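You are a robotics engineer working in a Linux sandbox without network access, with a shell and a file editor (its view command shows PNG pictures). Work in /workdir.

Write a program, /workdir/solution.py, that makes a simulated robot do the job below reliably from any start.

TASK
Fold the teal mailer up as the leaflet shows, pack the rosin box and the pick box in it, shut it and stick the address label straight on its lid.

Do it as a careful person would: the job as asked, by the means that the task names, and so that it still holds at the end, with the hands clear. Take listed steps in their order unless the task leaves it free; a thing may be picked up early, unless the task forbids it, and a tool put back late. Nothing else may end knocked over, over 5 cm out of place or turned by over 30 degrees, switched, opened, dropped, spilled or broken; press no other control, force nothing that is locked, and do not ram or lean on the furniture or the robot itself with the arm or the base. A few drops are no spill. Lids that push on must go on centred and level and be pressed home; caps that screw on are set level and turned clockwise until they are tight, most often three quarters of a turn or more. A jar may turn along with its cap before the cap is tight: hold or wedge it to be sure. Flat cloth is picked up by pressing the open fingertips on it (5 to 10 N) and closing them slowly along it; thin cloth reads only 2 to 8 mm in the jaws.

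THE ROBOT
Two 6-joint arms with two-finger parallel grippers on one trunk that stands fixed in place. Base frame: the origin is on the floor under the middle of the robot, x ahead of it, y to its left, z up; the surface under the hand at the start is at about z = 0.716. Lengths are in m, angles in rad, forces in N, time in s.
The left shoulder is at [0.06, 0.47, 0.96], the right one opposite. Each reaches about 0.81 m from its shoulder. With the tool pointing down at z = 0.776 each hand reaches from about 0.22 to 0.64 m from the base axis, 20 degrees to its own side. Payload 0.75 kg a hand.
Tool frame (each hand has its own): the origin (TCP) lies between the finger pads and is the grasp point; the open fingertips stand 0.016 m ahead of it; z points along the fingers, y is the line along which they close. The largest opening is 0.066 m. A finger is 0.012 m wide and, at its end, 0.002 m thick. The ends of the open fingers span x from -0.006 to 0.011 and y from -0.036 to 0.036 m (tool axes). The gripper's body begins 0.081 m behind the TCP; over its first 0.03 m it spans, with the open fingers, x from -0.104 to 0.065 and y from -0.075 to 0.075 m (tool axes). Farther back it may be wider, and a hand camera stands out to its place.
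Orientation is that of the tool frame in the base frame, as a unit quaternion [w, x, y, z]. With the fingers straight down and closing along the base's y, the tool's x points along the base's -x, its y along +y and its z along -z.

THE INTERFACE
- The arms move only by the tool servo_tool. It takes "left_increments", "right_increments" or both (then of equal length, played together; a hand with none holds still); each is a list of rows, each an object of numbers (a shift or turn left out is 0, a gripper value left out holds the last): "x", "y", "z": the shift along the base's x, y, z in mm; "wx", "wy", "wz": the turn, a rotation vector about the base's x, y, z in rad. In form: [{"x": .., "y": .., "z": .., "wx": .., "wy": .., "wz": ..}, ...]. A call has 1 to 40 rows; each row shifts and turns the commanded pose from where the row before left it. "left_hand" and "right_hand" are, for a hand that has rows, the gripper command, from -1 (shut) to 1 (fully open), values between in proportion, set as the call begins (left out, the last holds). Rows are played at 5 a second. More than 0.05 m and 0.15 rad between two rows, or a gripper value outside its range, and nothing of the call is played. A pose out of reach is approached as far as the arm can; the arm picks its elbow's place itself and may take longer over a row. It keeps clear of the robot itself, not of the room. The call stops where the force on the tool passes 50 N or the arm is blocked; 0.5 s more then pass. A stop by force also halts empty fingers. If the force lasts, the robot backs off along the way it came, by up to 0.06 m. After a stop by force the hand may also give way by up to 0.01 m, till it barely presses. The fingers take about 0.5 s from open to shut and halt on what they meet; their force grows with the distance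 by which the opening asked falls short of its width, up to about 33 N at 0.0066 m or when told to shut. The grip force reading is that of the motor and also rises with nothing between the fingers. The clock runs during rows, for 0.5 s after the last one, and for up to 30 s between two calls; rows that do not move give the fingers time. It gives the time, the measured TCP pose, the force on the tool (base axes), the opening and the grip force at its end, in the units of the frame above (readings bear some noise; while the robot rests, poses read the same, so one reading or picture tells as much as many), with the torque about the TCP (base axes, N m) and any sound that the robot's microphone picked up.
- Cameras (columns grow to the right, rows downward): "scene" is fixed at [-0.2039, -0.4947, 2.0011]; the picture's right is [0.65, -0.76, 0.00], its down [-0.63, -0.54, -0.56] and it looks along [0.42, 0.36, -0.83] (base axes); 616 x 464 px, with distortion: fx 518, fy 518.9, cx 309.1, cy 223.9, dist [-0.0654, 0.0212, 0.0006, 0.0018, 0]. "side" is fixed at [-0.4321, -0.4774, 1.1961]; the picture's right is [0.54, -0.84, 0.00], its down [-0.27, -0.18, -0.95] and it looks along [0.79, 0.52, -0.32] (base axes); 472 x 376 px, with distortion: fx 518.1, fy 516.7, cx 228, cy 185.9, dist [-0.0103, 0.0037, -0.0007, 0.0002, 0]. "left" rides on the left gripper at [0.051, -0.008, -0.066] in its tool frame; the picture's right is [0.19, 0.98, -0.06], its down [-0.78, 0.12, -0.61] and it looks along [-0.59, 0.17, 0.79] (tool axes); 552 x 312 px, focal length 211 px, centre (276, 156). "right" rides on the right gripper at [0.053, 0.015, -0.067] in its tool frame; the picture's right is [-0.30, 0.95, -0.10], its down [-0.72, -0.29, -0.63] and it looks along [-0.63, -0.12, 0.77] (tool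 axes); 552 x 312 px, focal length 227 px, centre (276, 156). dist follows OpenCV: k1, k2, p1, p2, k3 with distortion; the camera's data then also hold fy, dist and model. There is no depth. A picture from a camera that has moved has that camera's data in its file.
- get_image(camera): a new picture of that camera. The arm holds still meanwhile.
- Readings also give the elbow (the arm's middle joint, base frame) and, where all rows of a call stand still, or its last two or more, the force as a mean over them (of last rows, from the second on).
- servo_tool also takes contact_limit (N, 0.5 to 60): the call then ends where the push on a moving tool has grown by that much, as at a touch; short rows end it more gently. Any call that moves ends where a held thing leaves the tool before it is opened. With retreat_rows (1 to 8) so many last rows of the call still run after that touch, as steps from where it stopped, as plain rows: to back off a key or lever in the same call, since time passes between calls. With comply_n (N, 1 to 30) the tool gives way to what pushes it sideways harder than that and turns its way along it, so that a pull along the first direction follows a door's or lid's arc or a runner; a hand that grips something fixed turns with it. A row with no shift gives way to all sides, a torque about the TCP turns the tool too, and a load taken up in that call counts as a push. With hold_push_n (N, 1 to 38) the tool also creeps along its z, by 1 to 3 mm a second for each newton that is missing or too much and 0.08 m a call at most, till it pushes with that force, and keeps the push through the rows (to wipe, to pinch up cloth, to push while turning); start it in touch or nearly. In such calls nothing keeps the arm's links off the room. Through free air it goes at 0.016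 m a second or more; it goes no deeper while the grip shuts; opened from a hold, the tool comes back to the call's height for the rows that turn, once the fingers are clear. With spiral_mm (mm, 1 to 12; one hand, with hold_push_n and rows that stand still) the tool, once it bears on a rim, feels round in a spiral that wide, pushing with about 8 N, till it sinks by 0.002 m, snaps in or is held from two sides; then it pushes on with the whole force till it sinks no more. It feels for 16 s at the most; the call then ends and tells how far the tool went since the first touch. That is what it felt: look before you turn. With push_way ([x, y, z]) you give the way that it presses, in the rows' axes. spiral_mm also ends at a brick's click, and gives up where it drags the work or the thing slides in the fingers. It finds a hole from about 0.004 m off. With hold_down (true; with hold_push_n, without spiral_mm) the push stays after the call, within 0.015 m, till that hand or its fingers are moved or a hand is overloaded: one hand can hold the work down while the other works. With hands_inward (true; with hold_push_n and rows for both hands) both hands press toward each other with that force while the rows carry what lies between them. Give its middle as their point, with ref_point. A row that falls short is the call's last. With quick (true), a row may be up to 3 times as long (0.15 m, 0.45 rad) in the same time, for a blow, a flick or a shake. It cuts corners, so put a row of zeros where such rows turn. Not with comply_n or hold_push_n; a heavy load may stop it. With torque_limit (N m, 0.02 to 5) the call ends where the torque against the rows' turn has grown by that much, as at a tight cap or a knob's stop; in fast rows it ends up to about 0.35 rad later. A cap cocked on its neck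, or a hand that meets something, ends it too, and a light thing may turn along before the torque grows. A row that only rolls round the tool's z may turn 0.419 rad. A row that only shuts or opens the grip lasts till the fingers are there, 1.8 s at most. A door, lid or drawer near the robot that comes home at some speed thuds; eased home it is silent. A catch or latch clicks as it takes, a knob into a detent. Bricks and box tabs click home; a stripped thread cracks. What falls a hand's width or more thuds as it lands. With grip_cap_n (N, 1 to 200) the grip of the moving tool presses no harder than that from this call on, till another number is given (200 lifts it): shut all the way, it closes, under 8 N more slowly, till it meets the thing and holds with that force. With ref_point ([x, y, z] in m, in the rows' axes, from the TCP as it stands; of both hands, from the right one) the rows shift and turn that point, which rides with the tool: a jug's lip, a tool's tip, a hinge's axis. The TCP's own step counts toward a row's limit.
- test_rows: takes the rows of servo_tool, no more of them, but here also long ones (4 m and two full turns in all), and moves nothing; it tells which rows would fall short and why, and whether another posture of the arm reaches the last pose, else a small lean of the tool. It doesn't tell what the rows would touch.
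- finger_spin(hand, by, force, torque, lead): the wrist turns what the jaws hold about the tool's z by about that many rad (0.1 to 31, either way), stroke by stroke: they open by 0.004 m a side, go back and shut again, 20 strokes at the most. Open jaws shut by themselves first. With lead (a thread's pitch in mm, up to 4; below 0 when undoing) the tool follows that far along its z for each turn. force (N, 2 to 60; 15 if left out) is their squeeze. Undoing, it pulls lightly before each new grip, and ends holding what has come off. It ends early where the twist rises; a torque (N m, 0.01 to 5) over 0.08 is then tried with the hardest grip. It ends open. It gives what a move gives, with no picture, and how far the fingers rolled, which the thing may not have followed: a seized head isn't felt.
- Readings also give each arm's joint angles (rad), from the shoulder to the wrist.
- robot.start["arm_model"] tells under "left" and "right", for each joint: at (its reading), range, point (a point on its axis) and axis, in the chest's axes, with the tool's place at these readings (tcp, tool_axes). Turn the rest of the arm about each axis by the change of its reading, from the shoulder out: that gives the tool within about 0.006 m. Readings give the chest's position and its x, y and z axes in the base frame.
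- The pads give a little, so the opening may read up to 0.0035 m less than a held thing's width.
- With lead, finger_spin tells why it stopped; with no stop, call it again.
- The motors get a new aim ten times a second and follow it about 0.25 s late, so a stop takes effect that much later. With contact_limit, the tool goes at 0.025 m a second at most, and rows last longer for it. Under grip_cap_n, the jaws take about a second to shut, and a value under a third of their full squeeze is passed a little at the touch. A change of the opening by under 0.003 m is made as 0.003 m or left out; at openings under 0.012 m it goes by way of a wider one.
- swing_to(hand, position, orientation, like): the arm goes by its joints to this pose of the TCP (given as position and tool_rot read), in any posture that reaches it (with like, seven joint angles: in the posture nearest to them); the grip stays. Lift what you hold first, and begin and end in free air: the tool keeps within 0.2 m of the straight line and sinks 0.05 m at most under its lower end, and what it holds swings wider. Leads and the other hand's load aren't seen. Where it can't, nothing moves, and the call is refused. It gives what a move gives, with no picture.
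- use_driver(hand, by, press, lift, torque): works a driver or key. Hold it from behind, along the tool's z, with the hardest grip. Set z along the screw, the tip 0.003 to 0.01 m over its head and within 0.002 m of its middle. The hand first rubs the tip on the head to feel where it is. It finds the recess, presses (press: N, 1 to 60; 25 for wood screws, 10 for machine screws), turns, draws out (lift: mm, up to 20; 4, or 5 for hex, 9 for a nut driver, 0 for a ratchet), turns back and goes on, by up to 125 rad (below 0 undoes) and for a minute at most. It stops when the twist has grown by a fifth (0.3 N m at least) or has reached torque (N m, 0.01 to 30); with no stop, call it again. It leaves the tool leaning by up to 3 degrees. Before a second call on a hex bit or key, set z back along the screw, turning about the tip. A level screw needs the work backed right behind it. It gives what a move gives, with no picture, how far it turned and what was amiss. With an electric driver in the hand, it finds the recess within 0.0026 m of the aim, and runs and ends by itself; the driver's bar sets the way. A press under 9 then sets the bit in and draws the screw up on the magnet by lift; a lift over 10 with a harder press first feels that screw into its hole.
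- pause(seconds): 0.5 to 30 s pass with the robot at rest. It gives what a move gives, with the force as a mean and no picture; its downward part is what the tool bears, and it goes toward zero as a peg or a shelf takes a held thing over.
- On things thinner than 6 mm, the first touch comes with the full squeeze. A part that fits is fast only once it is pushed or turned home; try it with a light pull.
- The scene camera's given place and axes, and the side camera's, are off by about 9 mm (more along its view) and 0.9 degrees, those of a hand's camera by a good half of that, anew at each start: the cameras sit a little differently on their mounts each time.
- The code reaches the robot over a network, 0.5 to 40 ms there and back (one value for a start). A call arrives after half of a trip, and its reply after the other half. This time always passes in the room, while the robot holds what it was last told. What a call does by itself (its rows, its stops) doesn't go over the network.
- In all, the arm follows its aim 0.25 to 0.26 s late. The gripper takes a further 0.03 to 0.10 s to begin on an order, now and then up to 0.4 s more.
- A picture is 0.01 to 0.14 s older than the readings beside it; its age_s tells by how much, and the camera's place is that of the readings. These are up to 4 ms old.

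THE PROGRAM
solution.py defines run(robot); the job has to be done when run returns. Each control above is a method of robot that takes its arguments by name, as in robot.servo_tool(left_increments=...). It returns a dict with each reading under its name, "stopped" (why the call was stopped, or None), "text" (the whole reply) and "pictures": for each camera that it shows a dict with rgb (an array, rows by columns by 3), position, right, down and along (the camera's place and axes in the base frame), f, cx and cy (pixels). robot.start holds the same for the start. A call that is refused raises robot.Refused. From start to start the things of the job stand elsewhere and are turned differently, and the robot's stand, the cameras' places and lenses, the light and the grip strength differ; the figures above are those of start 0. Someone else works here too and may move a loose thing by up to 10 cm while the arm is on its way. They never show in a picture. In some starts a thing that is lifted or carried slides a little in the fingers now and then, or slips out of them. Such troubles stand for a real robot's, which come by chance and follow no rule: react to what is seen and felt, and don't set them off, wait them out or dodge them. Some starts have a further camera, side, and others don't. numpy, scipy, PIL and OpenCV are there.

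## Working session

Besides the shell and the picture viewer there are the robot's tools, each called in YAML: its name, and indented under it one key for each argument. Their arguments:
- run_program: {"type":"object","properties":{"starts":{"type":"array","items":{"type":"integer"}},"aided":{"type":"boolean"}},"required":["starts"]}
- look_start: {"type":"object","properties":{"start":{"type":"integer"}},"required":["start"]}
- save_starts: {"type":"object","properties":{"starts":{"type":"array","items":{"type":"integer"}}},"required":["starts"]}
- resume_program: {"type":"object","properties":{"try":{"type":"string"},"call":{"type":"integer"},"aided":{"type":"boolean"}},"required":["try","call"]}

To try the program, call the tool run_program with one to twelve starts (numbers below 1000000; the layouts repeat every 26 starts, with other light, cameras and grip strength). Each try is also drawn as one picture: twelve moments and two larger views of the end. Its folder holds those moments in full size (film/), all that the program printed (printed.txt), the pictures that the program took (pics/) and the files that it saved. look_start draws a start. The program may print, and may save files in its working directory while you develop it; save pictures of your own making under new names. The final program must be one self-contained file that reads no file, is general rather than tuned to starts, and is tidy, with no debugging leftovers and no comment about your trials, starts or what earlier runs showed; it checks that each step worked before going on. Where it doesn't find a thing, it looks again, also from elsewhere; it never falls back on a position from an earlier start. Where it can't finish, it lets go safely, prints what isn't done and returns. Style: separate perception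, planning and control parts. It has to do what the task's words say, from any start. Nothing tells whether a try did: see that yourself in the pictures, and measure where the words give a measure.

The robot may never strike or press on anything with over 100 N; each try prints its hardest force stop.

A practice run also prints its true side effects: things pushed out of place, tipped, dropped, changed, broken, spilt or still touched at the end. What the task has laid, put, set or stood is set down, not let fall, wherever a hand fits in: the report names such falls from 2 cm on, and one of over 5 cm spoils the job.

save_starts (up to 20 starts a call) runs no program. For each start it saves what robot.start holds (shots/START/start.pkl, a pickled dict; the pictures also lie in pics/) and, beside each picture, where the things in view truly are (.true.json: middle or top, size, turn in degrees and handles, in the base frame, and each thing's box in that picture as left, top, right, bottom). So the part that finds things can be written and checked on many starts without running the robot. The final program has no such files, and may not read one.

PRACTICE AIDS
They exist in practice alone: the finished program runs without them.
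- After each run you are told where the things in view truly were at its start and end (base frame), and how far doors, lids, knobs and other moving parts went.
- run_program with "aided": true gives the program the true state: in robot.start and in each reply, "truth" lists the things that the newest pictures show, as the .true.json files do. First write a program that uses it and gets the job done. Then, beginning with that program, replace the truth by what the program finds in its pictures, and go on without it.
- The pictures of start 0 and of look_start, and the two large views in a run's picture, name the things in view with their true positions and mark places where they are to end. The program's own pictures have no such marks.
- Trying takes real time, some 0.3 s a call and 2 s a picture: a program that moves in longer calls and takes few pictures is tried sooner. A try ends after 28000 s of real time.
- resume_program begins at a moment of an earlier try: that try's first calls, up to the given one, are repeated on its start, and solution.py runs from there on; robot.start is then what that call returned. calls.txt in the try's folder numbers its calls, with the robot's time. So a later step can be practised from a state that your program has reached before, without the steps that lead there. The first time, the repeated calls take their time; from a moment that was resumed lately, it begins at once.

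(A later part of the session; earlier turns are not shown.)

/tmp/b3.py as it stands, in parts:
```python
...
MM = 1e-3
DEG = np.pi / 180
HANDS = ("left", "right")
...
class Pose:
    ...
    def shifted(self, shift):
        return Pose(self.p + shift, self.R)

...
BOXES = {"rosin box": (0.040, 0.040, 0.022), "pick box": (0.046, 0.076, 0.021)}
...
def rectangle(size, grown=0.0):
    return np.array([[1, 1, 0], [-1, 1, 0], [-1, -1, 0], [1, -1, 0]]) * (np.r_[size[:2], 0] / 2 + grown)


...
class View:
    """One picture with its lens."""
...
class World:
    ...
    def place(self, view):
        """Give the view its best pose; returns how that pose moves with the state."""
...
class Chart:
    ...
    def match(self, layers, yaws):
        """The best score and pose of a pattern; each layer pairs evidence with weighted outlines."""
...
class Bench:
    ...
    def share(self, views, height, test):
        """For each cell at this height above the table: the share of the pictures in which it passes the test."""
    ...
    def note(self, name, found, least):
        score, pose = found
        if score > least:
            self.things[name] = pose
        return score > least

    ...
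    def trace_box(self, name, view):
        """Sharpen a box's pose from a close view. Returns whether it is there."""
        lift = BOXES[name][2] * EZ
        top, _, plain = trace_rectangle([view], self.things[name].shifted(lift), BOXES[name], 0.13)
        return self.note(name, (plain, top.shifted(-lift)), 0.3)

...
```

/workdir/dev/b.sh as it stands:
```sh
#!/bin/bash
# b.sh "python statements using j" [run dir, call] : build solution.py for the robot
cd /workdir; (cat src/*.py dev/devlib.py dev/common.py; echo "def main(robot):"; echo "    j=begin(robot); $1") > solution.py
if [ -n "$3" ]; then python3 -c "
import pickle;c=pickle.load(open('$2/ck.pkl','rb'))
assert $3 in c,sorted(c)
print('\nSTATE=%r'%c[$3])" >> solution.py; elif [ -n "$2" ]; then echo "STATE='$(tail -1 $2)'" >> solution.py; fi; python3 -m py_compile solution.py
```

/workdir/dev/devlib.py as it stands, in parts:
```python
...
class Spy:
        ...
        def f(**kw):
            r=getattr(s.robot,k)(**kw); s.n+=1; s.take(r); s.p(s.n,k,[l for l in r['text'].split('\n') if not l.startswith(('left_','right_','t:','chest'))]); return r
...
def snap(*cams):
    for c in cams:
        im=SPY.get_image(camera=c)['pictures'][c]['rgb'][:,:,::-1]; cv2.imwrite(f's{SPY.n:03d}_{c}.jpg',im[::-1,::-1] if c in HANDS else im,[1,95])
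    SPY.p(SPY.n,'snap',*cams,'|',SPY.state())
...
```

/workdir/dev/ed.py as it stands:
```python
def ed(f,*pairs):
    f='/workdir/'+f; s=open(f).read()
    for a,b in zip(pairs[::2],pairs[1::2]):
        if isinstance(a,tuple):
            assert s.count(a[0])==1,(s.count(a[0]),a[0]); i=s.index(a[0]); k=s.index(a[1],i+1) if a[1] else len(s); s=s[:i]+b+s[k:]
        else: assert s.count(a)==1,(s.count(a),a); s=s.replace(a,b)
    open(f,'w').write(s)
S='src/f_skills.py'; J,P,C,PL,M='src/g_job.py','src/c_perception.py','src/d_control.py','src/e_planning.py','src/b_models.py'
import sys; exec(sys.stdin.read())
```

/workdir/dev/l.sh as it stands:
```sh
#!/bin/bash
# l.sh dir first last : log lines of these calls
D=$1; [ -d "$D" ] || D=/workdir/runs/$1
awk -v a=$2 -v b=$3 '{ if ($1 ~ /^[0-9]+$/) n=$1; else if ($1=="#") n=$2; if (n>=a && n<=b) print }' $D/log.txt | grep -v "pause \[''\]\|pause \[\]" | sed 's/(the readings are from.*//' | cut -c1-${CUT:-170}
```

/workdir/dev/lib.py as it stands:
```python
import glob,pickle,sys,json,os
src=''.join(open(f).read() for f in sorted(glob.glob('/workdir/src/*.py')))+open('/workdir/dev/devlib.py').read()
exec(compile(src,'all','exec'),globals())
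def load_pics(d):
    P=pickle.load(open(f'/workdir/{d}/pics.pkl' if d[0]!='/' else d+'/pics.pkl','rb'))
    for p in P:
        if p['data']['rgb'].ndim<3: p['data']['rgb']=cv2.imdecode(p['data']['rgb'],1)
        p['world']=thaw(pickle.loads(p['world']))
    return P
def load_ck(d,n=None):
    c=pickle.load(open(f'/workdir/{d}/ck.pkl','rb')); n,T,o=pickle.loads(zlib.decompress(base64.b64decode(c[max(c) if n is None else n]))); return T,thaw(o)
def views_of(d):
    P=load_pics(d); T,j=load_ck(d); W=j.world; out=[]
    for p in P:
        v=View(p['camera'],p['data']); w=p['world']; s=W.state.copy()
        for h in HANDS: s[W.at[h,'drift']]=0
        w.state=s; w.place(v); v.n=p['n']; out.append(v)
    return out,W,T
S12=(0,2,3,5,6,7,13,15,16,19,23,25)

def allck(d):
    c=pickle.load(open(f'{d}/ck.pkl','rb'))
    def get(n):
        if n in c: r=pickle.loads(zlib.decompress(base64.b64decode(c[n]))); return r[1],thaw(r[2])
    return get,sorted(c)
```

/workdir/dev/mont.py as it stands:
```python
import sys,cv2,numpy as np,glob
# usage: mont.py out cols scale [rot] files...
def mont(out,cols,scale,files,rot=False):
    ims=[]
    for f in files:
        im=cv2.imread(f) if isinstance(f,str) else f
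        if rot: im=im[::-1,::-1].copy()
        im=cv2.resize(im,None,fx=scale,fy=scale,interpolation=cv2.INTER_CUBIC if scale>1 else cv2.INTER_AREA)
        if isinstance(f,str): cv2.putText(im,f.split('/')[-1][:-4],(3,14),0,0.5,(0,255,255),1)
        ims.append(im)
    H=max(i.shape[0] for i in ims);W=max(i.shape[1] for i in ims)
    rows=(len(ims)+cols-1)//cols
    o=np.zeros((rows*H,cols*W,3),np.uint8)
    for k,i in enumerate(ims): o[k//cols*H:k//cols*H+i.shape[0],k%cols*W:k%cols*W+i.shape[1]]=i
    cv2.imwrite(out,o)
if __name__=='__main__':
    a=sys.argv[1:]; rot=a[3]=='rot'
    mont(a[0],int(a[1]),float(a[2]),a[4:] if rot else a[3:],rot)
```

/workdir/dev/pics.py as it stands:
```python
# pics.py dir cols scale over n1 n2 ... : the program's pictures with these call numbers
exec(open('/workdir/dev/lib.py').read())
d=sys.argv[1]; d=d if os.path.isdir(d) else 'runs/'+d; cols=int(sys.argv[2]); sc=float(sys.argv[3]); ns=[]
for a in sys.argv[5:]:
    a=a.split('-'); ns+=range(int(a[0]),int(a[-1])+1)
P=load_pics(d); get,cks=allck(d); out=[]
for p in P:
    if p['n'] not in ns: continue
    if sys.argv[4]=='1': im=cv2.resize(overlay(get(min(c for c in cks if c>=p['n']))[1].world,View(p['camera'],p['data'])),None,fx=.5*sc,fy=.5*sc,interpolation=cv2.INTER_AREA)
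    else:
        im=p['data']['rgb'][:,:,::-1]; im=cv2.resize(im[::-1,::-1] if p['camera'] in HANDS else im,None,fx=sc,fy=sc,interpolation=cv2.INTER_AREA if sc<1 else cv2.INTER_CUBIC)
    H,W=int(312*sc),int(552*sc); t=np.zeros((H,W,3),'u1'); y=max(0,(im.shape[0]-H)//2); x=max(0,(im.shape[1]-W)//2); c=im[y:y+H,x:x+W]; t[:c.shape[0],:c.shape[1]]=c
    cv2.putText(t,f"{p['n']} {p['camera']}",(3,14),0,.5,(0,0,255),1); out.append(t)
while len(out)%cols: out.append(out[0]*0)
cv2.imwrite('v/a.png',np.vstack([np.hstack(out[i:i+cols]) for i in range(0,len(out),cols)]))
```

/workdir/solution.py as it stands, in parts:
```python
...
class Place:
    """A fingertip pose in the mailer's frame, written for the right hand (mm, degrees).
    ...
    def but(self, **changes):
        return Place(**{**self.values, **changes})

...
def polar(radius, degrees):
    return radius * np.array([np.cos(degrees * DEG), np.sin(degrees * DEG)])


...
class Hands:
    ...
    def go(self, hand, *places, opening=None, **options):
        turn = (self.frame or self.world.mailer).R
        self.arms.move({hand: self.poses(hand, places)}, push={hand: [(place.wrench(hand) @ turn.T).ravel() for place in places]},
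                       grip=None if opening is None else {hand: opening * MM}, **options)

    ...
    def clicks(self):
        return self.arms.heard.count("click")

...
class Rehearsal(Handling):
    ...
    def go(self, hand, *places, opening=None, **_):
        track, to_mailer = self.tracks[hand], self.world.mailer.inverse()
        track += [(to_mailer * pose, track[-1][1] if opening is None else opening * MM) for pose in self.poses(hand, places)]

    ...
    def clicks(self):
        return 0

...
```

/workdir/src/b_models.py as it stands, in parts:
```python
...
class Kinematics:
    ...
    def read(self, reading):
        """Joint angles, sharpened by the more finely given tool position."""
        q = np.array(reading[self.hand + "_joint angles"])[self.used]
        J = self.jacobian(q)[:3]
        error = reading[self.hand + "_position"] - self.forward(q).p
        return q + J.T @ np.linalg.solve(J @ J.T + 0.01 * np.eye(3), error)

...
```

```bash
cd /workdir && grep -E "^#|plan|note" runs/059_start6/log.txt | sed -n '1,200p' | cut -c1-110 | awk '{printf "%s; ", $0} END {print ""}'; dev/l.sh 059_start6 563 588 | grep -v tight
```

```text
# 39 look_around;   note stand 1.50 530,396/-90;   note wall 1.27 782,300/-96;   note feeder 0.99 271,-476/-60 err -2,3,-1/-1;   note pick box 0.74 394,96/10 err -4,1,-11/3;   note rosin box 0.55 226,132/110 err -5,-1,-12/1;   plan L325,-100/-82 R R370,-120/-90 L R370,0/-90 L R L L R R L355,0/-82 L R L; # 55 take_box left pick box;   note pick box 0.99 395,92/8 err -3,-3,-11/0;   note pick box 0.94 395,92/7 err -3,-3,-11/0;   note pick box 0.99 395,92/8 err -3,-3,-11/0; # 66 put_box left 286,312/8; # 71 take_box left rosin box;   note rosin box 0.84 229,133/108 err -2,0,-12/-1;   note rosin box 0.94 230,134/110 err -1,1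,-12/0;   note rosin box 0.94 230,134/109 err -1,1,-12/0; # 82 put_box left 318,392/149; # 87 drag 366,-116/-84; # 98 drag 325,-100/-82; # 109 raise_back_wall left; # 122 recover; # 130 look_around;   note feeder 1.02 271,-472/-60 err -2,7,-1/-1;   note pick box 0.71 286,316/10 err -2,-2,-11/2;   note rosin box 0.18 302,332/90 err -18,-60,-12/32; # 152 raise_back_wall left; # 165 recover; # 173 look_around;   note feeder 1.05 271,-472/-60 err -2,7,-1/-1;   note pick box 0.70 286,316/10 err -2,-2,-11/2;   note rosin box 0.18 306,328/90 err -14,-64,-12/32; # 195 raise_back_wall left; # 208 recover; # 216 look_around;   note feeder 1.05 271,-472/-60 err -2,7,-1/-1;   note pick box 0.71 290,316/10 err 2,-2,-11/2;   note rosin box 0.18 306,328/90 err -14,-64,-12/32; # 238 raise_back_wall left;   plan R370,-120/-90 R L R370,0/-90 L R L L R R L355,0/-82 L R L; # 271 drag 370,-120/-90; # 282 fold_back_wall right;   plan R370,-120/-90 L R370,0/-90 L R L L R R L355,0/-82 L R L; # 300 drag 370,-120/-90; # 311 fold_front_wall right; # 336 recover; # 344 look_around;   note feeder 1.00 271,-472/-60 err -2,7,-1/-1;   note pick box 0.71 290,316/10 err 2,-2,-11/2;   note rosin box 0.18 306,328/90 err -14,-64,-12/32;   note pick box 0.50 270,-440/130 err -18,-758,-11/32;   plan L400,-120/-82 R370,0/-90 L R L L R R L355,0/-82 L R L; # 366 drag 400,-120/-82; # 377 fold_ears left;   note pick box 0.52 278,-448/120 err -10,-766,-11/22;   plan R370,0/-90 L R L L R R L355,0/-82 L R L; # 404 drag 370,0/-90;   plan R370,0/-90 L R L L R R L355,0/-82 L R L; # 415 drag 314,-12/-90; # 426 drag 370,0/-90;   plan R370,0/-90 L R L L R R L355,0/-82 L R L; # 437 drag 370,0/-90; # 448 fold_ears right;   note pick box 0.44 462,212/70 err 174,-106,-11/-28; # 475 take_box left pick box;   note pick box 0.27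 454,219/-87 err 166,-99,-11/-4; # 477 recover; # 485 look_around;   note feeder 1.03 271,-472/-60 err -2,7,-1/-1;   note pick box 0.70 286,316/10 err -2,-2,-11/2;   note rosin box 0.18 306,328/90 err -14,-64,-12/32;   note pick box 0.43 458,212/70 err 170,-106,-11/-28; # 507 take_box left pick box;   note pick box 0.29 456,219/-87 err 168,-99,-11/-5; # 509 recover; # 517 look_around;   note feeder 1.05 271,-472/-60 err -2,7,-1/-1;   note pick box 0.70 286,316/10 err -2,-2,-11/2;   note rosin box 0.18 306,328/90 err -14,-64,-12/32;   note pick box 0.43 446,408/160 err 158,90,-11/-28; # 539 fold_side left; # 568 lock_side left; # 585 recover; # 593 look_around;   note feeder 1.05 271,-472/-60 err -2,7,-1/-1;   note pick box 0.69 286,316/10 err -2,-2,-11/2;   note rosin box 0.18 306,328/90 err -14,-64,-12/32;   note pick box 0.45 462,212/70 err 174,-106,-11/-28; # 615 fold_side left; # 621 lock_side left; # 636 recover; # 644 look_around;   note feeder 1.03 271,-472/-60 err -2,7,-1/-1;   note pick box 0.70 286,316/10 err -2,-2,-11/2;   note rosin box 0.18 306,328/90 err -14,-64,-12/32;   note pick box 0.51 474,208/80 err 186,-110,-11/-18; # 666 fold_side left; 
563 L -207,-20,138 | back=84 LT=3 LI=28
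564 L -200,15,62 w13.6 | LO=25
565 L -62,16,70 e0,1,-4 F-2,-4,14 | LFE=96 LBE=106 LO=92 LT=36 LI=63
566 L -61,16,66 F3,-4,33 | LFE=97 LBE=94 LO=90 LT=72 LI=35
567 pause ['stops so far: 1, the hardest at 53 N']
568 L -211,-14,145 w13.6 | front=78 LFE=96? LO=89? LT=42 LI=38 M371,-2,719/-90
# 568 lock_side left
569 L -158,-4,66 w49.6 | LFE=94 LO=50
570 L -72,-2,42 e1,0,2 | front=80 LFE=93 LO=89 LT=67 LI=62
571 L -84,-2,29 e4,0,3 w41.8 | LFE=90 LBE=92 LT=70 LI=88
572 L -88,-2,30 e4,0,4 w32.2 | LFE=89 LBE=90 LT=68 LI=99 stopped in row 3 (left hand): the held thing left the tool; the commanded pose is now the measured one
573 R 145,-1,6 F-9,-4,30 | LT=67 LI=100
574 L -90,-2,29 e4,0,3 w24.9 | LFE=90 LBE=89 LO=90 LI=107 stopped in row 3 (left hand): the held thing left the tool; the commanded pose is now the measured one
575 R 145,-1,6 F-4,-5,33 | LFE=89
576 L -90,-2,32 e4,1,6 w15.1 | front=81 LFE=90 LBE=90 LT=60 LI=119 M371,-2,720/-90/tilt1
577 L -91,-2,31 e4,0,5 w15.9 | LT=61 M371,-2,719/-90
578 L -92,-2,30 e3,0,3 F8,1,17 w16.8 | LT=62 LI=118
579 L -92,-3,27 e3,0,1 F7,1,21 w17.4 | LT=63 LI=116
580 L -92,-3,22 e2,-1,-4 F9,3,20 w18.3 | LT=64 LI=115
581 L -93,-4,17 e2,-1,-9 F12,3,18 w19.4 | LT=66 LI=113
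582 L -93,-4,16 e2,-1,-10 F1,-2,15 | LT=67
583 L -90,-4,31 e5,-2,1 w15.9 | LT=66 LI=114 RO=5 M371,-2,728/-90/tilt5
584 L -90,-4,28 e-1,-1,-4 w40.0 | LFE=89 LO=89 LT=60 LI=104 RO=1 M371,-2,720/-90/tilt1
585 L -132,-22,116 e-2,-2,-4 | LFE=86 LO=51 LT=42 LI=68 M371,-2,719/-90
TROUBLE 585 the tabs did not click into their slots < lock_side fold_side
# 585 recover
586 L -133,-33,197 e-1,-1,-3 w61.8 | front=80
587 L -302,-70,256 e-1,-1,-4 w65.8 |
588 R 197,-3,68 e1,-1,-4 w66.1 |
```

```bash
cd /workdir && cat > /tmp/x.py <<'EOF'
def sq(lean,opening,depth):
    x,z=np.array([96,64.5])-polar(depth,90-lean)-polar(0.089*depth*(lean<0),-lean)
    return Place(x,-3,z,out=lean,fore=8,twist=-90,aside=-opening/2)
def X(j,h='left'):
    for cap,depth,force in ((14,40,20),(14,44,26),(22,46,30),(33,48,33)):
        if j.clicks()<2: j.go(h,sq(-19,21,depth).but(press=force,inward=-3),opening=0,grip_cap_n=cap)
EOF
cat > dev/x.sh <<'EOF'
#!/bin/bash
# x.sh run call : experiment X(j) of /tmp/x.py from a checkpoint
cd /workdir; dev/b.sh "X(j)" runs/$1 $2; cat /tmp/x.py >> solution.py
EOF
chmod +x dev/x.sh; dev/x.sh 059_start6 577; sed -n '576,579p' runs/059_start6/calls.txt | cut -c1-150
```

```text
576 1058.8 s servo_tool
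577 1059.9 s servo_tool
578 1061.6 s servo_tool
579 1062.8 s servo_tool
```

resume_program:
  try: "059_start6"
  call: 577
  aided: true

```text
start 6: the program ran to its end; ended at 1065 s after 4 calls; force stops 1, the hardest at 53 N; side effects: kit mailer right side is still touched; kit mailer left side is still touched; kit mailer left inner is still touched; picture: runs/060_start6/film.png
truly, at the start (base frame, m): teal mailer middle [0.29, -0.133, 0.719], turned -85.0 degrees; rosin box middle [0.231, 0.133, 0.729], turned -71.0 degrees; teal mailer inside top [0.294, -0.132, 0.721], turned -85.0 degrees; pick box middle [0.398, 0.095, 0.728], turned -173.0 degrees; address label middle [0.273, -0.479, 0.793], turned -59.0 degrees; label feeder middle [0.308, -0.459, 0.755], turned -59.0 degrees; teal mailer right inner wall middle [0.307, -0.326, 0.719], turned to 0.0 degrees (shut 90.0, open 0.0); teal mailer left back ear middle [0.364, -0.012, 0.719], turned to 0.0 degrees (shut 90.0, open 0.0); teal mailer left inner wall middle [0.273, 0.061, 0.719], turned to 0.0 degrees (shut 90.0, open 0.0); teal mailer left wall top middle [0.276, 0.027, 0.719], turned to 0.0 degrees (shut 90.0, open 0.0); teal mailer left outer wall middle [0.279, -0.008, 0.719], turned to -0.0 degrees (shut 90.0, open 0.0); teal mailer right wall top middle [0.304, -0.292, 0.719], turned to 0.0 degrees (shut 90.0, open 0.0); teal mailer right back ear middle [0.384, -0.238, 0.719], turned to 0.0 degrees (shut 90.0, open 0.0); teal mailer left lid wing middle [0.45, -0.013, 0.719], turned to 0.0 degrees (shut 90.0, open 0.0); teal mailer right lid wing middle [0.468, -0.222, 0.719], turned to 0.0 degrees (shut 90.0, open 0.0); teal mailer right outer wall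 middle [0.301, -0.257, 0.719], turned to -0.0 degrees (shut 90.0, open 0.0)
truly, at the end (base frame, m): teal mailer middle [0.371, -0.002, 0.719], turned -90.0 degrees; rosin box middle [0.32, 0.392, 0.729], turned -32.0 degrees; teal mailer inside top [0.375, -0.002, 0.721], turned -90.0 degrees; pick box middle [0.288, 0.318, 0.728], turned -172.0 degrees; address label middle [0.273, -0.479, 0.793], turned -59.0 degrees; teal mailer left inner wall middle [0.371, 0.085, 0.754], turned to 116.8 degrees (shut 90.0, open 0.0); teal mailer left outer wall middle [0.371, 0.091, 0.751], turned to 90.4 degrees (shut 90.0, open 0.0); teal mailer right wall top middle [0.371, -0.162, 0.719], turned to 1.0 degrees (shut 90.0, open 0.0); teal mailer left wall top middle [0.371, 0.088, 0.784], turned to 63.0 degrees (shut 90.0, open 0.0); teal mailer right outer wall middle [0.371, -0.127, 0.719], turned to -0.1 degrees (shut 90.0, open 0.0); teal mailer left back ear middle [0.404, 0.088, 0.752], turned to 90.0 degrees (shut 90.0, open 0.0); teal mailer right inner wall middle [0.371, -0.196, 0.72], turned to -0.0 degrees (shut 90.0, open 0.0); teal mailer right back ear middle [0.404, -0.09, 0.752], turned to 94.2 degrees (shut 90.0, open 0.0); teal mailer right front ear middle [0.336, -0.09, 0.753], turned to 94.2 degrees (shut 90.0, open 0.0); teal mailer front wall middle [0.312, -0.002, 0.75], turned to 80.9 degrees (shut 90.0, open 0.0); teal mailer left lid wing middle [0.436, 0.103, 0.834], turned to 0.8 degrees (shut 90.0, open 0.0)
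truly, parts that move: teal mailer right inner wall turns from 90 (shut) to 0 (open) degrees: 0 at the start, -0.1 to 0 on the way, -0 at the end; teal mailer left back ear turns from 90 (shut) to 0 (open) degrees: 0 at the start, -33 to 166.7 on the way, 90 at the end; teal mailer left inner wall turns from 90 (shut) to 0 (open) degrees: 0 at the start, 0 to 119.1 on the way, 116.8 at the end; teal mailer left wall top turns from 90 (shut) to 0 (open) degrees: 0 at the start, -0.1 to 73.7 on the way, 63 at the end; teal mailer left outer wall turns from 90 (shut) to 0 (open) degrees: -0 at the start, -0.1 to 91.7 on the way, 90.4 at the end; teal mailer right wall top turns from 90 (shut) to 0 (open) degrees: 0 at the start, 0 to 1.3 on the way, 1 at the end; teal mailer right back ear turns from 90 (shut) to 0 (open) degrees: 0 at the start, -30.2 to 166.6 on the way, 94.2 at the end; teal mailer left lid wing turns from 90 (shut) to 0 (open) degrees: 0 at the start, -1.5 to 0.9 on the way, 0.8 at the end
```

```bash
cd /workdir; dev/l.sh $(ls runs | tail -1) 0 9999 | grep -v tight
```

```text
578 L -91,-2,28 e4,1,6 F3,-2,30 w16.5 | front=81 back=84? LFE=90 LBE=90 LO=90 LT=61 LI=118 LW=1? RFE=94 RBE=94 RT=1 RW=1? M371,-2,719/-90 R320,392,729/-32 P288,318,728/-1
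579 L -92,-1,21 e5,1,3 F4,-1,30 w17.4 | LT=63 LI=117
580 L -92,-1,21 e5,1,4 F-3,-5,26 |
581 L -92,-1,21 e5,1,6 F-4,-6,35 |
```

```bash
cd /workdir && cat > /tmp/x.py <<'EOF'
def sq(lean,opening,depth):
    x,z=np.array([96,64.5])-polar(depth,90-lean)-polar(0.089*depth*(lean<0),-lean)
    return Place(x,-3,z,out=lean,fore=8,twist=-90,aside=-opening/2)
def X(j,h='left'):
    snap('left','right')
    for o,force in ((20,12),(23,12),(20,14),(17,14),(20,14),(17,16)):
        if j.clicks()<2: j.go(h,sq(-19,21,36).but(press=force,inward=-3),opening=o,grip_cap_n=8)
    snap('left','right')
EOF
dev/x.sh 059_start6 577; grep -n "ear" src/b_models.py | head; python3 - <<'EOF'
exec(open('/workdir/dev/lib.py').read())
for d,r in (('runs/059_start6',range(563,578)),('runs/059_start7',range(366,383))):
    get,ns=allck(d); print(*[f"{get(n)[0]['teal mailer front wall']['now']:.0f}/{get(n)[0]['teal mailer back wall']['now']:.0f}/T{get(n)[0]['teal mailer left wall top']['now']:.0f}" for n in r if n in ns])
EOF
```

```text
47:        """Joint angles near the seed that give the pose, or None."""
70:        """How far the joints are from the nearest limit."""
81:        forearm = outward * np.sin(slope + bend)[..., None] + EZ * np.cos(slope + bend)[..., None]
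82:        hinge, flexion = cross(forearm, turns[..., 2]), angle_between(forearm, turns[..., 2])
98:        forearm = points[4] - points[2]
100:                 (0.32, points[2] + 0.35 * forearm, 3), (0.41, points[2] + 0.83 * forearm, 4),
164:    ear = [(90, 57), (134, 57), (138, 61), (138, 98.5), (113.5, 113), (90, 114.5)]
167:                ("front ear", "front", [(x, -y) for x, y in ear]),
168:                ("back ear", "back", ear),
77/84/T3 77/84/T3 77/84/T36 77/84/T74 78/84/T42 78/84/T42 80/84/T67 80/84/T70 80/84/T67 80/84/T67 81/84/T60 81/84/T61
84/82/T5 84/82/T5 84/82/T64 84/82/T92 84/84/T53 84/84/T53 87/84/T80 87/84/T98 87/84/T81 87/84/T70 87/84/T63 87/84/T64 87/84/T72 87/84/T80
```

resume_program:
  try: "059_start6"
  call: 577
  aided: true

```text
start 6: the program ran to its end; ended at 1067 s after 10 calls; force stops 0; side effects: kit mailer right side is still touched; kit mailer left side is still touched; kit mailer left inner is still touched; picture: runs/061_start6/film.png
truly, at the start (base frame, m): teal mailer middle [0.29, -0.133, 0.719], turned -85.0 degrees; rosin box middle [0.231, 0.133, 0.729], turned -71.0 degrees; teal mailer inside top [0.294, -0.132, 0.721], turned -85.0 degrees; pick box middle [0.398, 0.095, 0.728], turned -173.0 degrees; address label middle [0.273, -0.479, 0.793], turned -59.0 degrees; label feeder middle [0.308, -0.459, 0.755], turned -59.0 degrees; teal mailer right inner wall middle [0.307, -0.326, 0.719], turned to 0.0 degrees (shut 90.0, open 0.0); teal mailer left back ear middle [0.364, -0.012, 0.719], turned to 0.0 degrees (shut 90.0, open 0.0); teal mailer left inner wall middle [0.273, 0.061, 0.719], turned to 0.0 degrees (shut 90.0, open 0.0); teal mailer left wall top middle [0.276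, 0.027, 0.719], turned to 0.0 degrees (shut 90.0, open 0.0); teal mailer left outer wall middle [0.279, -0.008, 0.719], turned to -0.0 degrees (shut 90.0, open 0.0); teal mailer right wall top middle [0.304, -0.292, 0.719], turned to 0.0 degrees (shut 90.0, open 0.0); teal mailer right back ear middle [0.384, -0.238, 0.719], turned to 0.0 degrees (shut 90.0, open 0.0); teal mailer left lid wing middle [0.45, -0.013, 0.719], turned to 0.0 degrees (shut 90.0, open 0.0); teal mailer right lid wing middle [0.468, -0.222, 0.719], turned to 0.0 degrees (shut 90.0, open 0.0); teal mailer right outer wall middle [0.301, -0.257, 0.719], turned to -0.0 degrees (shut 90.0, open 0.0)
truly, at the end (base frame, m): teal mailer middle [0.37, -0.002, 0.719], turned -90.0 degrees; rosin box middle [0.32, 0.392, 0.729], turned -32.0 degrees; teal mailer inside top [0.374, -0.002, 0.721], turned -90.0 degrees; pick box middle [0.288, 0.318, 0.728], turned -172.0 degrees; address label middle [0.273, -0.479, 0.793], turned -59.0 degrees; teal mailer left inner wall middle [0.37, 0.085, 0.754], turned to 116.4 degrees (shut 90.0, open 0.0); teal mailer left outer wall middle [0.37, 0.091, 0.751], turned to 90.2 degrees (shut 90.0, open 0.0); teal mailer right wall top middle [0.371, -0.162, 0.719], turned to 1.1 degrees (shut 90.0, open 0.0); teal mailer left wall top middle [0.37, 0.088, 0.784], turned to 63.4 degrees (shut 90.0, open 0.0); teal mailer right outer wall middle [0.371, -0.127, 0.719], turned to -0.1 degrees (shut 90.0, open 0.0); teal mailer right inner wall middle [0.371, -0.196, 0.72], turned to -0.0 degrees (shut 90.0, open 0.0); teal mailer left back ear middle [0.404, 0.088, 0.752], turned to 89.8 degrees (shut 90.0, open 0.0); teal mailer right back ear middle [0.404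, -0.09, 0.752], turned to 94.2 degrees (shut 90.0, open 0.0); teal mailer right front ear middle [0.335, -0.09, 0.753], turned to 94.2 degrees (shut 90.0, open 0.0); teal mailer front wall middle [0.312, -0.002, 0.75], turned to 81.0 degrees (shut 90.0, open 0.0); teal mailer left lid wing middle [0.436, 0.104, 0.834], turned to 0.8 degrees (shut 90.0, open 0.0)
truly, parts that move: teal mailer right inner wall turns from 90 (shut) to 0 (open) degrees: 0 at the start, 0 to 0 on the way, -0 at the end; teal mailer left back ear turns from 90 (shut) to 0 (open) degrees: 0 at the start, 0 to 89.9 on the way, 89.8 at the end; teal mailer left inner wall turns from 90 (shut) to 0 (open) degrees: 0 at the start, 0 to 118.8 on the way, 116.4 at the end; teal mailer left wall top turns from 90 (shut) to 0 (open) degrees: 0 at the start, 0 to 63.4 on the way, 63.4 at the end; teal mailer left outer wall turns from 90 (shut) to 0 (open) degrees: -0 at the start, -0 to 90.4 on the way, 90.2 at the end; teal mailer right wall top turns from 90 (shut) to 0 (open) degrees: 0 at the start, 0 to 1.1 on the way, 1.1 at the end; teal mailer right back ear turns from 90 (shut) to 0 (open) degrees: 0 at the start, 0 to 94.2 on the way, 94.2 at the end; teal mailer left lid wing turns from 90 (shut) to 0 (open) degrees: 0 at the start, 0 to 0.8 on the way, 0.8 at the end
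```

```bash
cd /workdir && R=$(ls runs | tail -1); CUT=110 dev/l.sh $R 0 9999 | grep -v "tight\|snap"; python3 dev/mont.py v/a.png 2 1.3 runs/$R/s57*.jpg
```

```text
580 L -94,-5,22 e1,-2,-4 F13,4,10 w21.2 | front=81 back=84? LFE=90? LBE=90 LO=90 LT=63 LI=117 LW=1 RFE=94 RBE=
581 L -94,-5,21 e1,-2,-5 | LI=116
582 L -94,-5,21 e1,-2,-5 F18,8,-1 w21.7 |
583 L -93,-6,21 e2,-3,-5 w19.1 | M370,-2,719/-90
584 L -93,-6,21 e2,-3,-5 | M370,-2,720/-90
585 L -93,-6,20 e2,-3,-6 F15,5,1 | M370,-2,719/-90
```

View /workdir/v/a.png

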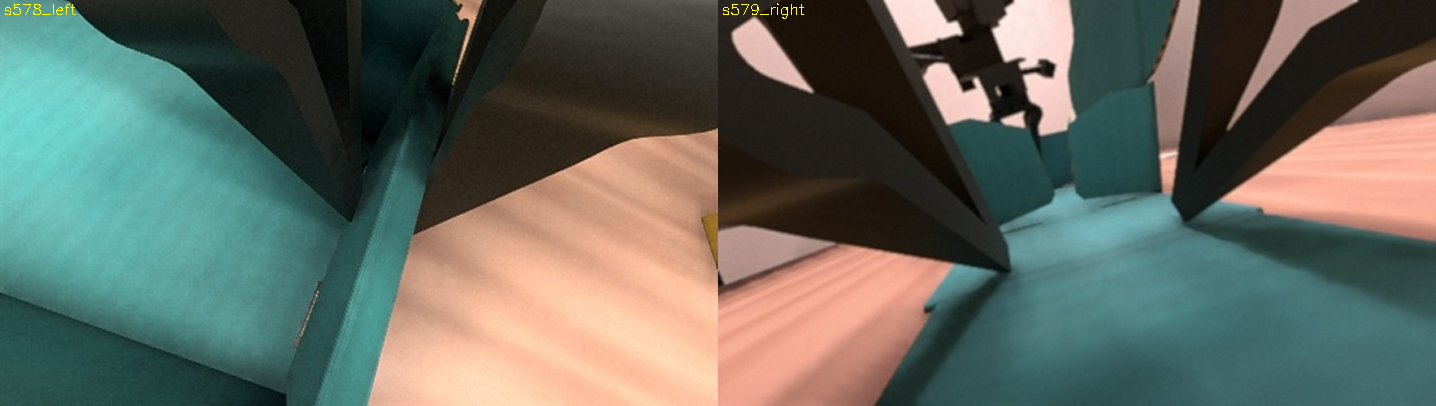

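```bash
cd /workdir && python3 - <<'EOF'
exec(open('/workdir/dev/lib.py').read())
for d in ('059_start7','059_start13','059_start23','058_start20','058_start3'):
    L=open(f'runs/{d}/log.txt').read(); a=int(re.search(r'# (\d+) fold_ears',L)[1]); b=int(re.search(r'# (\d+) fold_side',L)[1])
    get,ns=allck('runs/'+d); o=[]
    for n in ns:
        if a<=n<=b:
            T=get(n)[0]; f=lambda k:T['teal mailer '+k]['now']; s=f"{f('front wall'):.0f}/{f('back wall'):.0f}"
            if not o or o[-1][1]!=s: o.append((n,s))
    print(d,*[f'{n}:{s}' for n,s in o])
EOF
dev/l.sh 059_start7 280 300 | grep -v tight | cut -c1-100
```

```text
059_start7 277:88/83 287:88/75 289:88/99 294:73/99 296:87/99 298:82/86 314:82/72 316:82/92 321:74/92 323:88/92 325:84/83
059_start13 192:84/85 193:83/84 202:83/74 204:83/94 209:69/94 211:88/94 213:80/84 229:80/73 231:80/92 236:70/92 238:88/92 240:80/84
059_start23 228:86/88 238:86/73 240:86/93 245:71/93 247:90/93 249:82/82 265:82/72 267:82/92 272:72/92 274:89/92 276:81/85
058_start20 183:87/88 184:86/84 192:86/70 194:86/87 199:74/87 201:93/87 203:85/81 215:85/80 229:85/72 231:85/89 236:73/89 238:88/89 240:83/83
058_start3 165:88/88 174:88/72 176:88/90 181:75/90 183:90/90 185:84/84 200:84/73 202:84/92 207:73/92 209:89/92 211:84/87
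280 R 147,0,6 F-1,-2,43 | M378,-18,722/-89
  see 501/772 494/761 err 1,3/-0.0 LBE+16 RBE+23
284 L -99,106,15 w0.0 |
285 L -130,55,13 e-1,1,2 | LBE=16
286 L -126,54,18 e-2,-2,-1 w48.1 | LBE=42 RO=1 M378,-18,724/-89/tilt1
287 L -67,58,37 | back=75 LBE=126 M378,-18,722/-89
288 L -66,49,41 e1,-1,4 w9.3 | back=99 LBE=168 LW=1 RO=1 M378,-18,724/-89/tilt1
289 pause ['stops so far: 4, the hardest at 63 N']
290 L -144,42,112 e1,-1,1 w48.5 | LBE=95 M378,-18,722/-89
291 L -101,-107,16 w0.0 |
292 L -129,-57,10 e0,-3,-1 | LFE=7
293 L -125,-58,17 e-1,-2,-2 w48.1 | LFE=30 RO=1 M378,-18,724/-89/tilt1
294 L -69,-58,35 e-2,1,-2 w48.5 | front=73 LFE=130 M378,-17,722/-89
295 L -69,-50,36 e-2,0,-1 w8.4 | front=87 LFE=167
296 pause ['stops so far: 4, the hardest at 63 N']
297 L -145,-43,111 w48.3 | LFE=95
298 L -226,-72,149 w65.9 | front=82 back=86 M379,-17,722/-89
299 R 153,-1,104 e2,-1,-1 | M378,-18,722/-89
300 R 225,-72,149 w65.9 |
  see 808/1139 809/1137 820/1164 813/1185 err 2,2/0.2 RFE+14 RBE+23
```

```bash
cd /workdir && sed -n '420,600p' src/c_perception.py
```

```text
        half = int(max(np.abs(outline).max() for _, parts in layers for outline, _ in parts) * 1.42 / self.cell)
        best = (-np.inf, None)
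        for yaw in yaws:
            scores = 1
            for evidence, parts in layers:
                shape = np.zeros((2 * half + 1,) * 2, np.float32)
                for outline, weight in parts:
                    corners = (outline @ rotation(EZ * yaw).T)[:, :2] / self.cell + half
                    cv2.fillConvexPoly(shape, np.round(corners * 16).astype(np.int32), weight, shift=4)
                fits = cv2.filter2D(evidence.astype(np.float32), -1, shape / shape[shape > 0].sum(), borderType=cv2.BORDER_CONSTANT)
                scores *= np.maximum(fits, 0) ** (1 / len(layers))
            _, score, _, (column, line) = cv2.minMaxLoc(scores)
            if score > best[0]:
                best = score, Pose(self.points[line, column], rotation(EZ * yaw))
        return best


def locate_blank(world, views):
    """A score and the rough pose of the flat blank: its shape matched to the teal seen on the table."""
    chart = Chart.level(world.table + CARD)
    evidence = sum(chart.lay(view, view.teal_votes) for view in views)
    return chart.match([(evidence, [(panel.outline, 1) for panel in PANELS.values()])], np.arange(-180, 180, 3) * DEG)


def fit_rectangle(views, guess, size, play, reach, turns):
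    """The level rectangle near the guess whose sides show best in the pictures.

    Its size may differ by the share play. Gives its pose, its size and how plain its weakest side is.
    """
    best = (-np.inf,)
    for turn in turns:
        frame = guess.turned(turn)
        chart = Chart(frame, np.array(size[:2]) / 2 + reach, 1 * MM)
        edges = np.zeros((2, *chart.points.shape[:2]))
        for view in views:
            colours = np.array([chart.lay(view, channel) for channel in np.moveaxis(np.sqrt(view.rgb), 2, 0)])
            steps = np.linalg.norm(np.gradient(colours, axis=(2, 1)), axis=1) * view.shows(chart.points, 8)
            edges = edges + np.clip(steps - steps[::-1], 0, 1) ** 0.5 / len(views)
        found = []
        for axis, (places, others) in enumerate(((chart.xs, chart.ys), (chart.ys, chart.xs))):
            profile = np.compress(np.abs(others) < 0.45 * size[1 - axis], edges[axis], axis).mean(axis=axis)
            pairs = np.sqrt(profile * profile[:, None]) * (np.abs((places - places[:, None]) / size[axis] - 1) <= play)
            pairs *= np.exp(-((places + places[:, None]) / 0.045) ** 2)
            sides = list(np.unravel_index(pairs.argmax(), pairs.shape))
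            found.append((pairs.max(), places[sides].mean(), np.ptp(places[sides]), profile[sides].min()))
        scores, middle, sides, plain = np.array(found).T
        if scores.sum() > best[0]:
            best = scores.sum(), frame * Pose([*middle, 0]), sides, plain.min()
    return best[1:]


def trace_rectangle(views, guess, size, play):
    """fit_rectangle from coarse to fine."""
    guess, sides, _ = fit_rectangle(views, guess, size, play, 16 * MM, np.arange(-21, 22, 3) * DEG)
    return fit_rectangle(views, guess, sides, 0.06, 4 * MM, np.arange(-3, 3.1, 0.5) * DEG)


class Bench:
    """What lies on the table besides the mailer, told by how it differs from the table's colour."""

    def __init__(self, world, views):
        """The views show the flat blank; the table's colour in each camera is taken from around it."""
        self.world = world
        self.things = {}    # poses of the middles of their footprints
        self.chart, self.bare = Chart.level(world.table), None
        ring = world.mailer(EDGES[1] + 20 * MM * EDGES[3])
        samples = {}
        for view in views:
            column, line = view.project(ring[view.shows(ring)]).astype(int).T
            samples.setdefault(view.camera, []).extend(view.chroma[line, column][view.teal_votes[line, column] < 0])
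        self.wood = {camera: np.median(found, axis=0) for camera, found in samples.items() if len(found) > 20}

    def tint(self, view):
        """Each pixel's colour along the table's (1 = the same) and across it."""
        wood = self.wood[view.camera]
        return view.chroma @ wood / (wood @ wood), view.chroma @ [wood[1], -wood[0]] / (wood @ wood)

    def share(self, views, height, test):
        """For each cell at this height above the table: the share of the pictures in which it passes the test."""
        chart = Chart.level(self.world.table + height)
        passed, seen = 0, 0.5
        for view in views:
            if view.camera in self.wood:
                passes = test(view)
                passed, seen = passed + chart.lay(view, passes), seen + chart.lay(view, passes | (view.brightness > 75))
        return passed / seen

    def is_bare(self, view):
        along, across = self.tint(view)
        return (np.abs(along - 1.15) < 0.55) & (np.abs(across) < 0.25) & (view.brightness > 60) | (view.teal_votes > 0)

    def is_white(self, view):
        return (self.tint(view)[0] < 0.6) & (view.rgb.min(axis=2) > 120) & (view.tealness < 0.08)

    def is_red(self, view):
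        redder, yellower = np.moveaxis(view.chroma - self.wood[view.camera], 2, 0)
        return (redder > 0.25) & (redder > yellower + 0.3) & (view.brightness > 50)

    def is_yellow(self, view):
        redder, yellower = np.moveaxis(view.chroma - self.wood[view.camera], 2, 0)
        return (yellower - 1.5 * redder > 0.25) & (yellower > -0.1) & (view.brightness > 70) & (view.tealness < 0)

    def map_table(self, views):
        self.bare = np.clip(4 * (self.share(views, 0, self.is_bare) - 0.4), -1, 1)

    def note(self, name, found, least):
        score, pose = found
        if score > least:
            self.things[name] = pose
        return score > least

    def find_stand(self):
        rim = rectangle(STAND, 0.03) * [1, 0.7, 1] - [0, 0.3 * (STAND[1] / 2 + 0.03), 0]
        return self.note("stand", self.chart.match([(-self.bare, [(rim, -3), (rectangle(STAND), 1)])],
                                                   np.arange(-130, -49, 2) * DEG), 0.7)

    def find_wall(self):
        bare = np.where(self.chart.points[..., 0] < 0.55, 1, self.bare)
        if "stand" in self.things:
            bare[np.all(np.abs(self.things["stand"].inverse()(self.chart.points)) < np.array(STAND) / 2 + 0.02, axis=2)] = 1
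        strip = rectangle((0.7, 0.08))
        return self.note("wall", self.chart.match([(-bare, [(strip + 0.04 * EY, 1), (strip - 0.04 * EY, -1)])],
                                                  np.arange(-120, -59, 3) * DEG), 1.3)

    def find_feeder(self, views):
        white = self.share(views, FEEDER[2], self.is_white)
        return self.note("feeder", self.chart.match(
            [(-self.bare, [(rectangle(FEEDER, 0.025), -1), (rectangle(FEEDER), 1)]),
             (white, [(rectangle(FEEDER, 0.04), -0.15), (LABEL_ON_FEEDER(rectangle(LABEL)), 1)])],
            np.arange(-180, 180, 4) * DEG), 0.5)

    def find_box(self, name, views, least=0.22):
        """A box shows coloured ends with a white band between them."""
        size = BOXES[name]
        top, band = rectangle(size), rectangle(size) * [1, 0.38, 1]
        around = [(rectangle(size, 0.03), -0.2), (rectangle(size, 0.006), 0)]
        colour = self.share(views, size[2], self.is_red if name == "rosin box" else self.is_yellow)
        return self.note(name, self.chart.match(
            [(colour, around + [(top, 1), (band, 0)]), (self.share(views, size[2], self.is_white), around + [(band, 1)])],
            np.arange(0, 180, 10) * DEG), least)

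    def follow_box(self, name, views):
        """Notice if views that were not aimed at a box plainly show it somewhere else."""
        known = self.things.get(name)
        if self.find_box(name, views, 0.35) and known and np.linalg.norm(self.things[name].p - known.p) < 20 * MM:
            self.things[name] = known

    def trace_box(self, name, view):
        """Sharpen a box's pose from a close view. Returns whether it is there."""
        lift = BOXES[name][2] * EZ
        top, _, plain = trace_rectangle([view], self.things[name].shifted(lift), BOXES[name], 0.13)
        return self.note(name, (plain, top.shifted(-lift)), 0.3)

    def packed(self, name):
        """Whether the box lies between the mailer's walls, clear of where the lid's flaps go."""
        if name not in self.things or self.world.creases["front"] < 45 * DEG:
            return False
        corners = (self.world.mailer.inverse() * self.things[name])(rectangle(BOXES[name]))
        return bool(np.all(np.abs(corners[:, :2]) < [78 * MM, 52 * MM]))

    def shows_label(self, view, pose):
        return Chart(pose, np.array(LABEL) / 2, 2 * MM).lay(view, self.is_white(view)).mean() > 0.15

    def trace_label(self, views):
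        """Sharpen the feeder's pose, height included, from close views of the label on it."""
        guess = self.things["feeder"] * LABEL_ON_FEEDER
        fits = [trace_rectangle([view], guess, LABEL, 0.08) for view in views]
        weight = 0.05 * np.outer(EZ, EZ)
        pull = weight @ guess.p
        for view, (pose, _, _) in zip(views, fits):
            sight = unit(pose.p - view.pose.p)
            across = np.eye(3) - np.outer(sight, sight)
            weight, pull = weight + across, pull + across @ pose.p
        label = Pose(np.linalg.solve(weight, pull), fits[0][0].toward(fits[-1][0], 0.5).R)
        return self.note("feeder", (min(plain for _, _, plain in fits), label * LABEL_ON_FEEDER.inverse()), 0.3)
```

```bash
cd /workdir && python3 dev/pics.py 059_start6 3 0.9 0 131-137 145-146 150-152; dev/l.sh 059_start6 130 140 | cut -c1-80
```

```text
# 130 look_around
131 L -295,55,210 |
133 L -443,78,210 |
135 L -596,81,209 |
137 L -401,32,259 |
138 R 99,-4,209 |
140 R 248,-25,210 |
```

View /workdir/v/a.png

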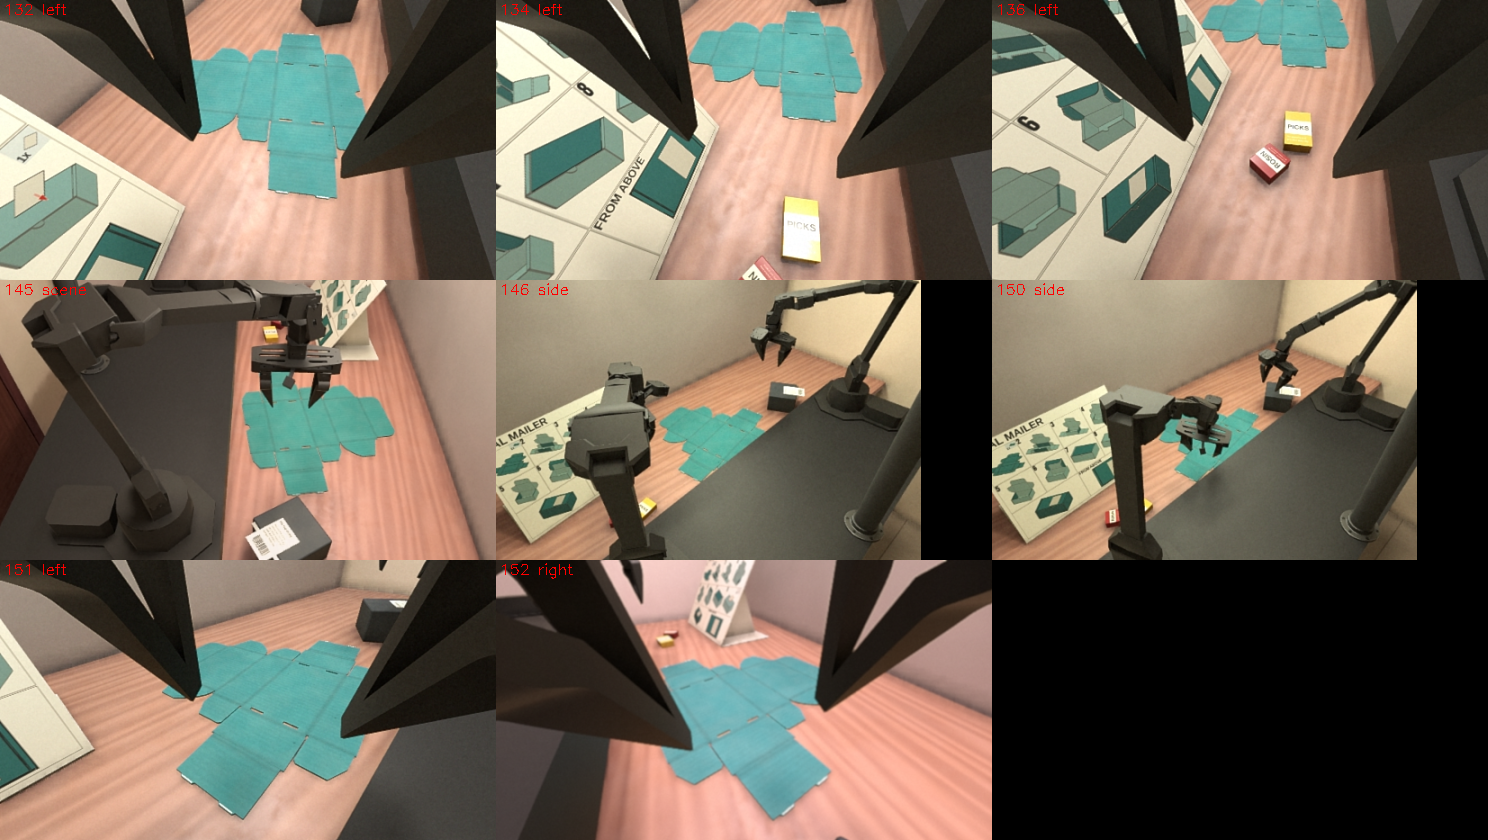

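```bash
cd /workdir && cp -r src /tmp/src_bak3 && python3 dev/ed.py <<'EOF'
ed(P,('    def find_box(self','    def trace_box(self'),'''    def match_box(self, name, views):
        """A box shows coloured ends with a white band between them, and table or card around it."""
        size = BOXES[name]
        top, band = rectangle(size), rectangle(size) * [1, 0.38, 1]
        ring, rim = rectangle(size, 0.03), (rectangle(size, 0.006), 0)
        colour, white, bare = (self.share(views, size[2], test)
                               for test in (self.is_red if name == "rosin box" else self.is_yellow, self.is_white, self.is_bare))
        return self.chart.match([(colour, [(ring, -0.2), rim, (top, 1), (band, 0)]), (white, [(ring, -0.2), rim, (band, 1)]),
                                 (bare, [(ring, 1), rim])], np.arange(0, 180, 10) * DEG)

    def find_box(self, name, views):
        groups = [views] + [[view] for view in views if view.camera in HANDS]
        return self.note(name, max((self.match_box(name, group) for group in groups), key=lambda found: found[0]), 0.25)

    def follow_box(self, name, views):
        """Notice if views that were not aimed at a box plainly show that it has been shifted."""
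        score, pose = self.match_box(name, views)
        if name in self.things and 25 * MM < np.linalg.norm(pose.p - self.things[name].p) < 120 * MM:
            self.note(name, (score, pose), 0.35)

''')
EOF
cat > dev/tbox.py <<'EOF'
exec(open('/workdir/dev/lib.py').read())
def groups(P):
    g=[]
    for p in P:
        if g and p['n']!=g[-1]['n']+1: yield g; g=[]
        g.append(p)
    yield g
def V(p):
    v=View(p['camera'],p['data']); p['world'].place(v); return v
for d in sys.argv[1:]:
    P=load_pics(d); T,j=load_ck(d); B=j.bench; L=open(d+'/log.txt').read(); seen=set()
    def res(name,vs,T):
        s,p=B.match_box(name,vs); e=np.linalg.norm((p.p-T[name]['centre'])[:2])*1e3
        return f'{s*100:.0f}'+('' if e<22 else f'!{e:.0f}' if e<125 else 'X')
    for m in re.finditer(r'# (\d+) look_around',L):
        ps=[p for p in P if int(m[1])<p['n']<=int(m[1])+14+len(j.world.fixed)]; T=ps[-1]['truth']; key=tuple(np.round([T[n]['centre'] for n in BOXES],2).ravel())
        if key in seen: continue
        seen.add(key); vs=[V(p) for p in ps]
        for name in BOXES: print(d[-10:],m[1],name[0],res(name,vs,T),'|',*[res(name,[v],T) for v in vs if v.camera in HANDS])
    G=[g for g in groups(P) if len(g)==len(j.world.fixed)+2 and g[0]['n']>50][::3]
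    for name in BOXES: print('    parked',name[0],*[res(name,[V(p) for p in g],g[-1]['truth']) for g in G])
EOF
(python3 dev/tbox.py runs/059_start{2,3,6} runs/058_start9 > /tmp/o1 & python3 dev/tbox.py runs/059_start{7,13,23} runs/058_start20 > /tmp/o2; wait; cat /tmp/o1 /tmp/o2)
```

```text
059_start2 39 r 53 | 1X 49 51 45 37!26 0X
059_start2 39 p 71 | 54 58 63 58 54 22X
059_start2 165 r 41 | 1X 23 52 39 0!62 0X
059_start2 165 p 70 | 19X 58 57 53 17X 25X
059_start2 376 r 41 | 1X 24 52 36 0!65 0X
059_start2 376 p 69 | 28X 35 59 52 23X 27X
    parked r 42 41 37 46 41 41 40 40 40
    parked p 56 63 68 63 65 65 65 66 65
059_start3 39 r 60 | 32 41 49 52 47 0!57
059_start3 39 p 72 | 55 56 56 57 54 6X
059_start3 177 r 47 | 0X 37 36 39 0!88 0X
059_start3 177 p 67 | 50X 53 52 50 24X 10X
    parked r 42 46 45 45 44 44
    parked p 64 63 62 62 62 63
059_start6 39 r 61 | 60 37 51 41 46 38
059_start6 39 p 77 | 57 57 54 60 58 57
059_start6 130 r 29!66 | 1X 0X 48 22!66 25!69 27!69
059_start6 130 p 70 | 47X 48 54 53 51 52
    parked r 35 30 24!63 39 24!63 29 25!24 21!63 25 24!63
    parked p 54 60 67 43X 67 50 47X 66 48X 68
058_start9 39 r 72 | 26 45 59 53 49 44
058_start9 39 p 67 | 9!80 25 41 55 51 47
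    parked r 61 62
    parked p 65 63
059_start7 43 r 59 | 11!33 48 51 47 40 0X
059_start7 43 p 73 | 18!38 48 51 55 49 0X
059_start7 158 r 53 | 0X 33 51 40 0!92 0X
059_start7 158 p 63 | 0X 26 37 55 0X 0X
    parked r 38 46 38 41 38 47 32 47
    parked p 49 63 54 44 58 63 54 65
59_start13 43 r 66 | 0X 55 40 52 39!22 0X
59_start13 43 p 50 | 0X 5 21 42 7X 0X
59_start13 333 r 67 | 0X 54 37 52 37!22 0X
59_start13 333 p 51 | 0X 18!25 18 35!28 0X 0X
    parked r 51 49 51 49 63 47 49
    parked p 46 48 50 47 53 48 48
59_start23 41 r 53 | 0X 26 55 55 0!54 0X
59_start23 41 p 70 | 18 54 43 52 27!44 0X
59_start23 69 r 54 | 0X 28 54 54 0!44 0X
59_start23 69 p 64 | 50 27 21!30 48 35!27 0X
59_start23 367 r 49 | 0X 19 37 52 0X 0X
59_start23 367 p 66 | 0X 62 0!61 6X 3X 11X
    parked r 51 56 56 53 51 57 48
    parked p 65 66 66 63 64 65 67
58_start20 43 r 75 | 3X 64 32 57 54 51
58_start20 43 p 55 | 11 31 53 50 42 37!24
    parked r 57 58 55 58 58
    parked p 25 26 34 36 56
```

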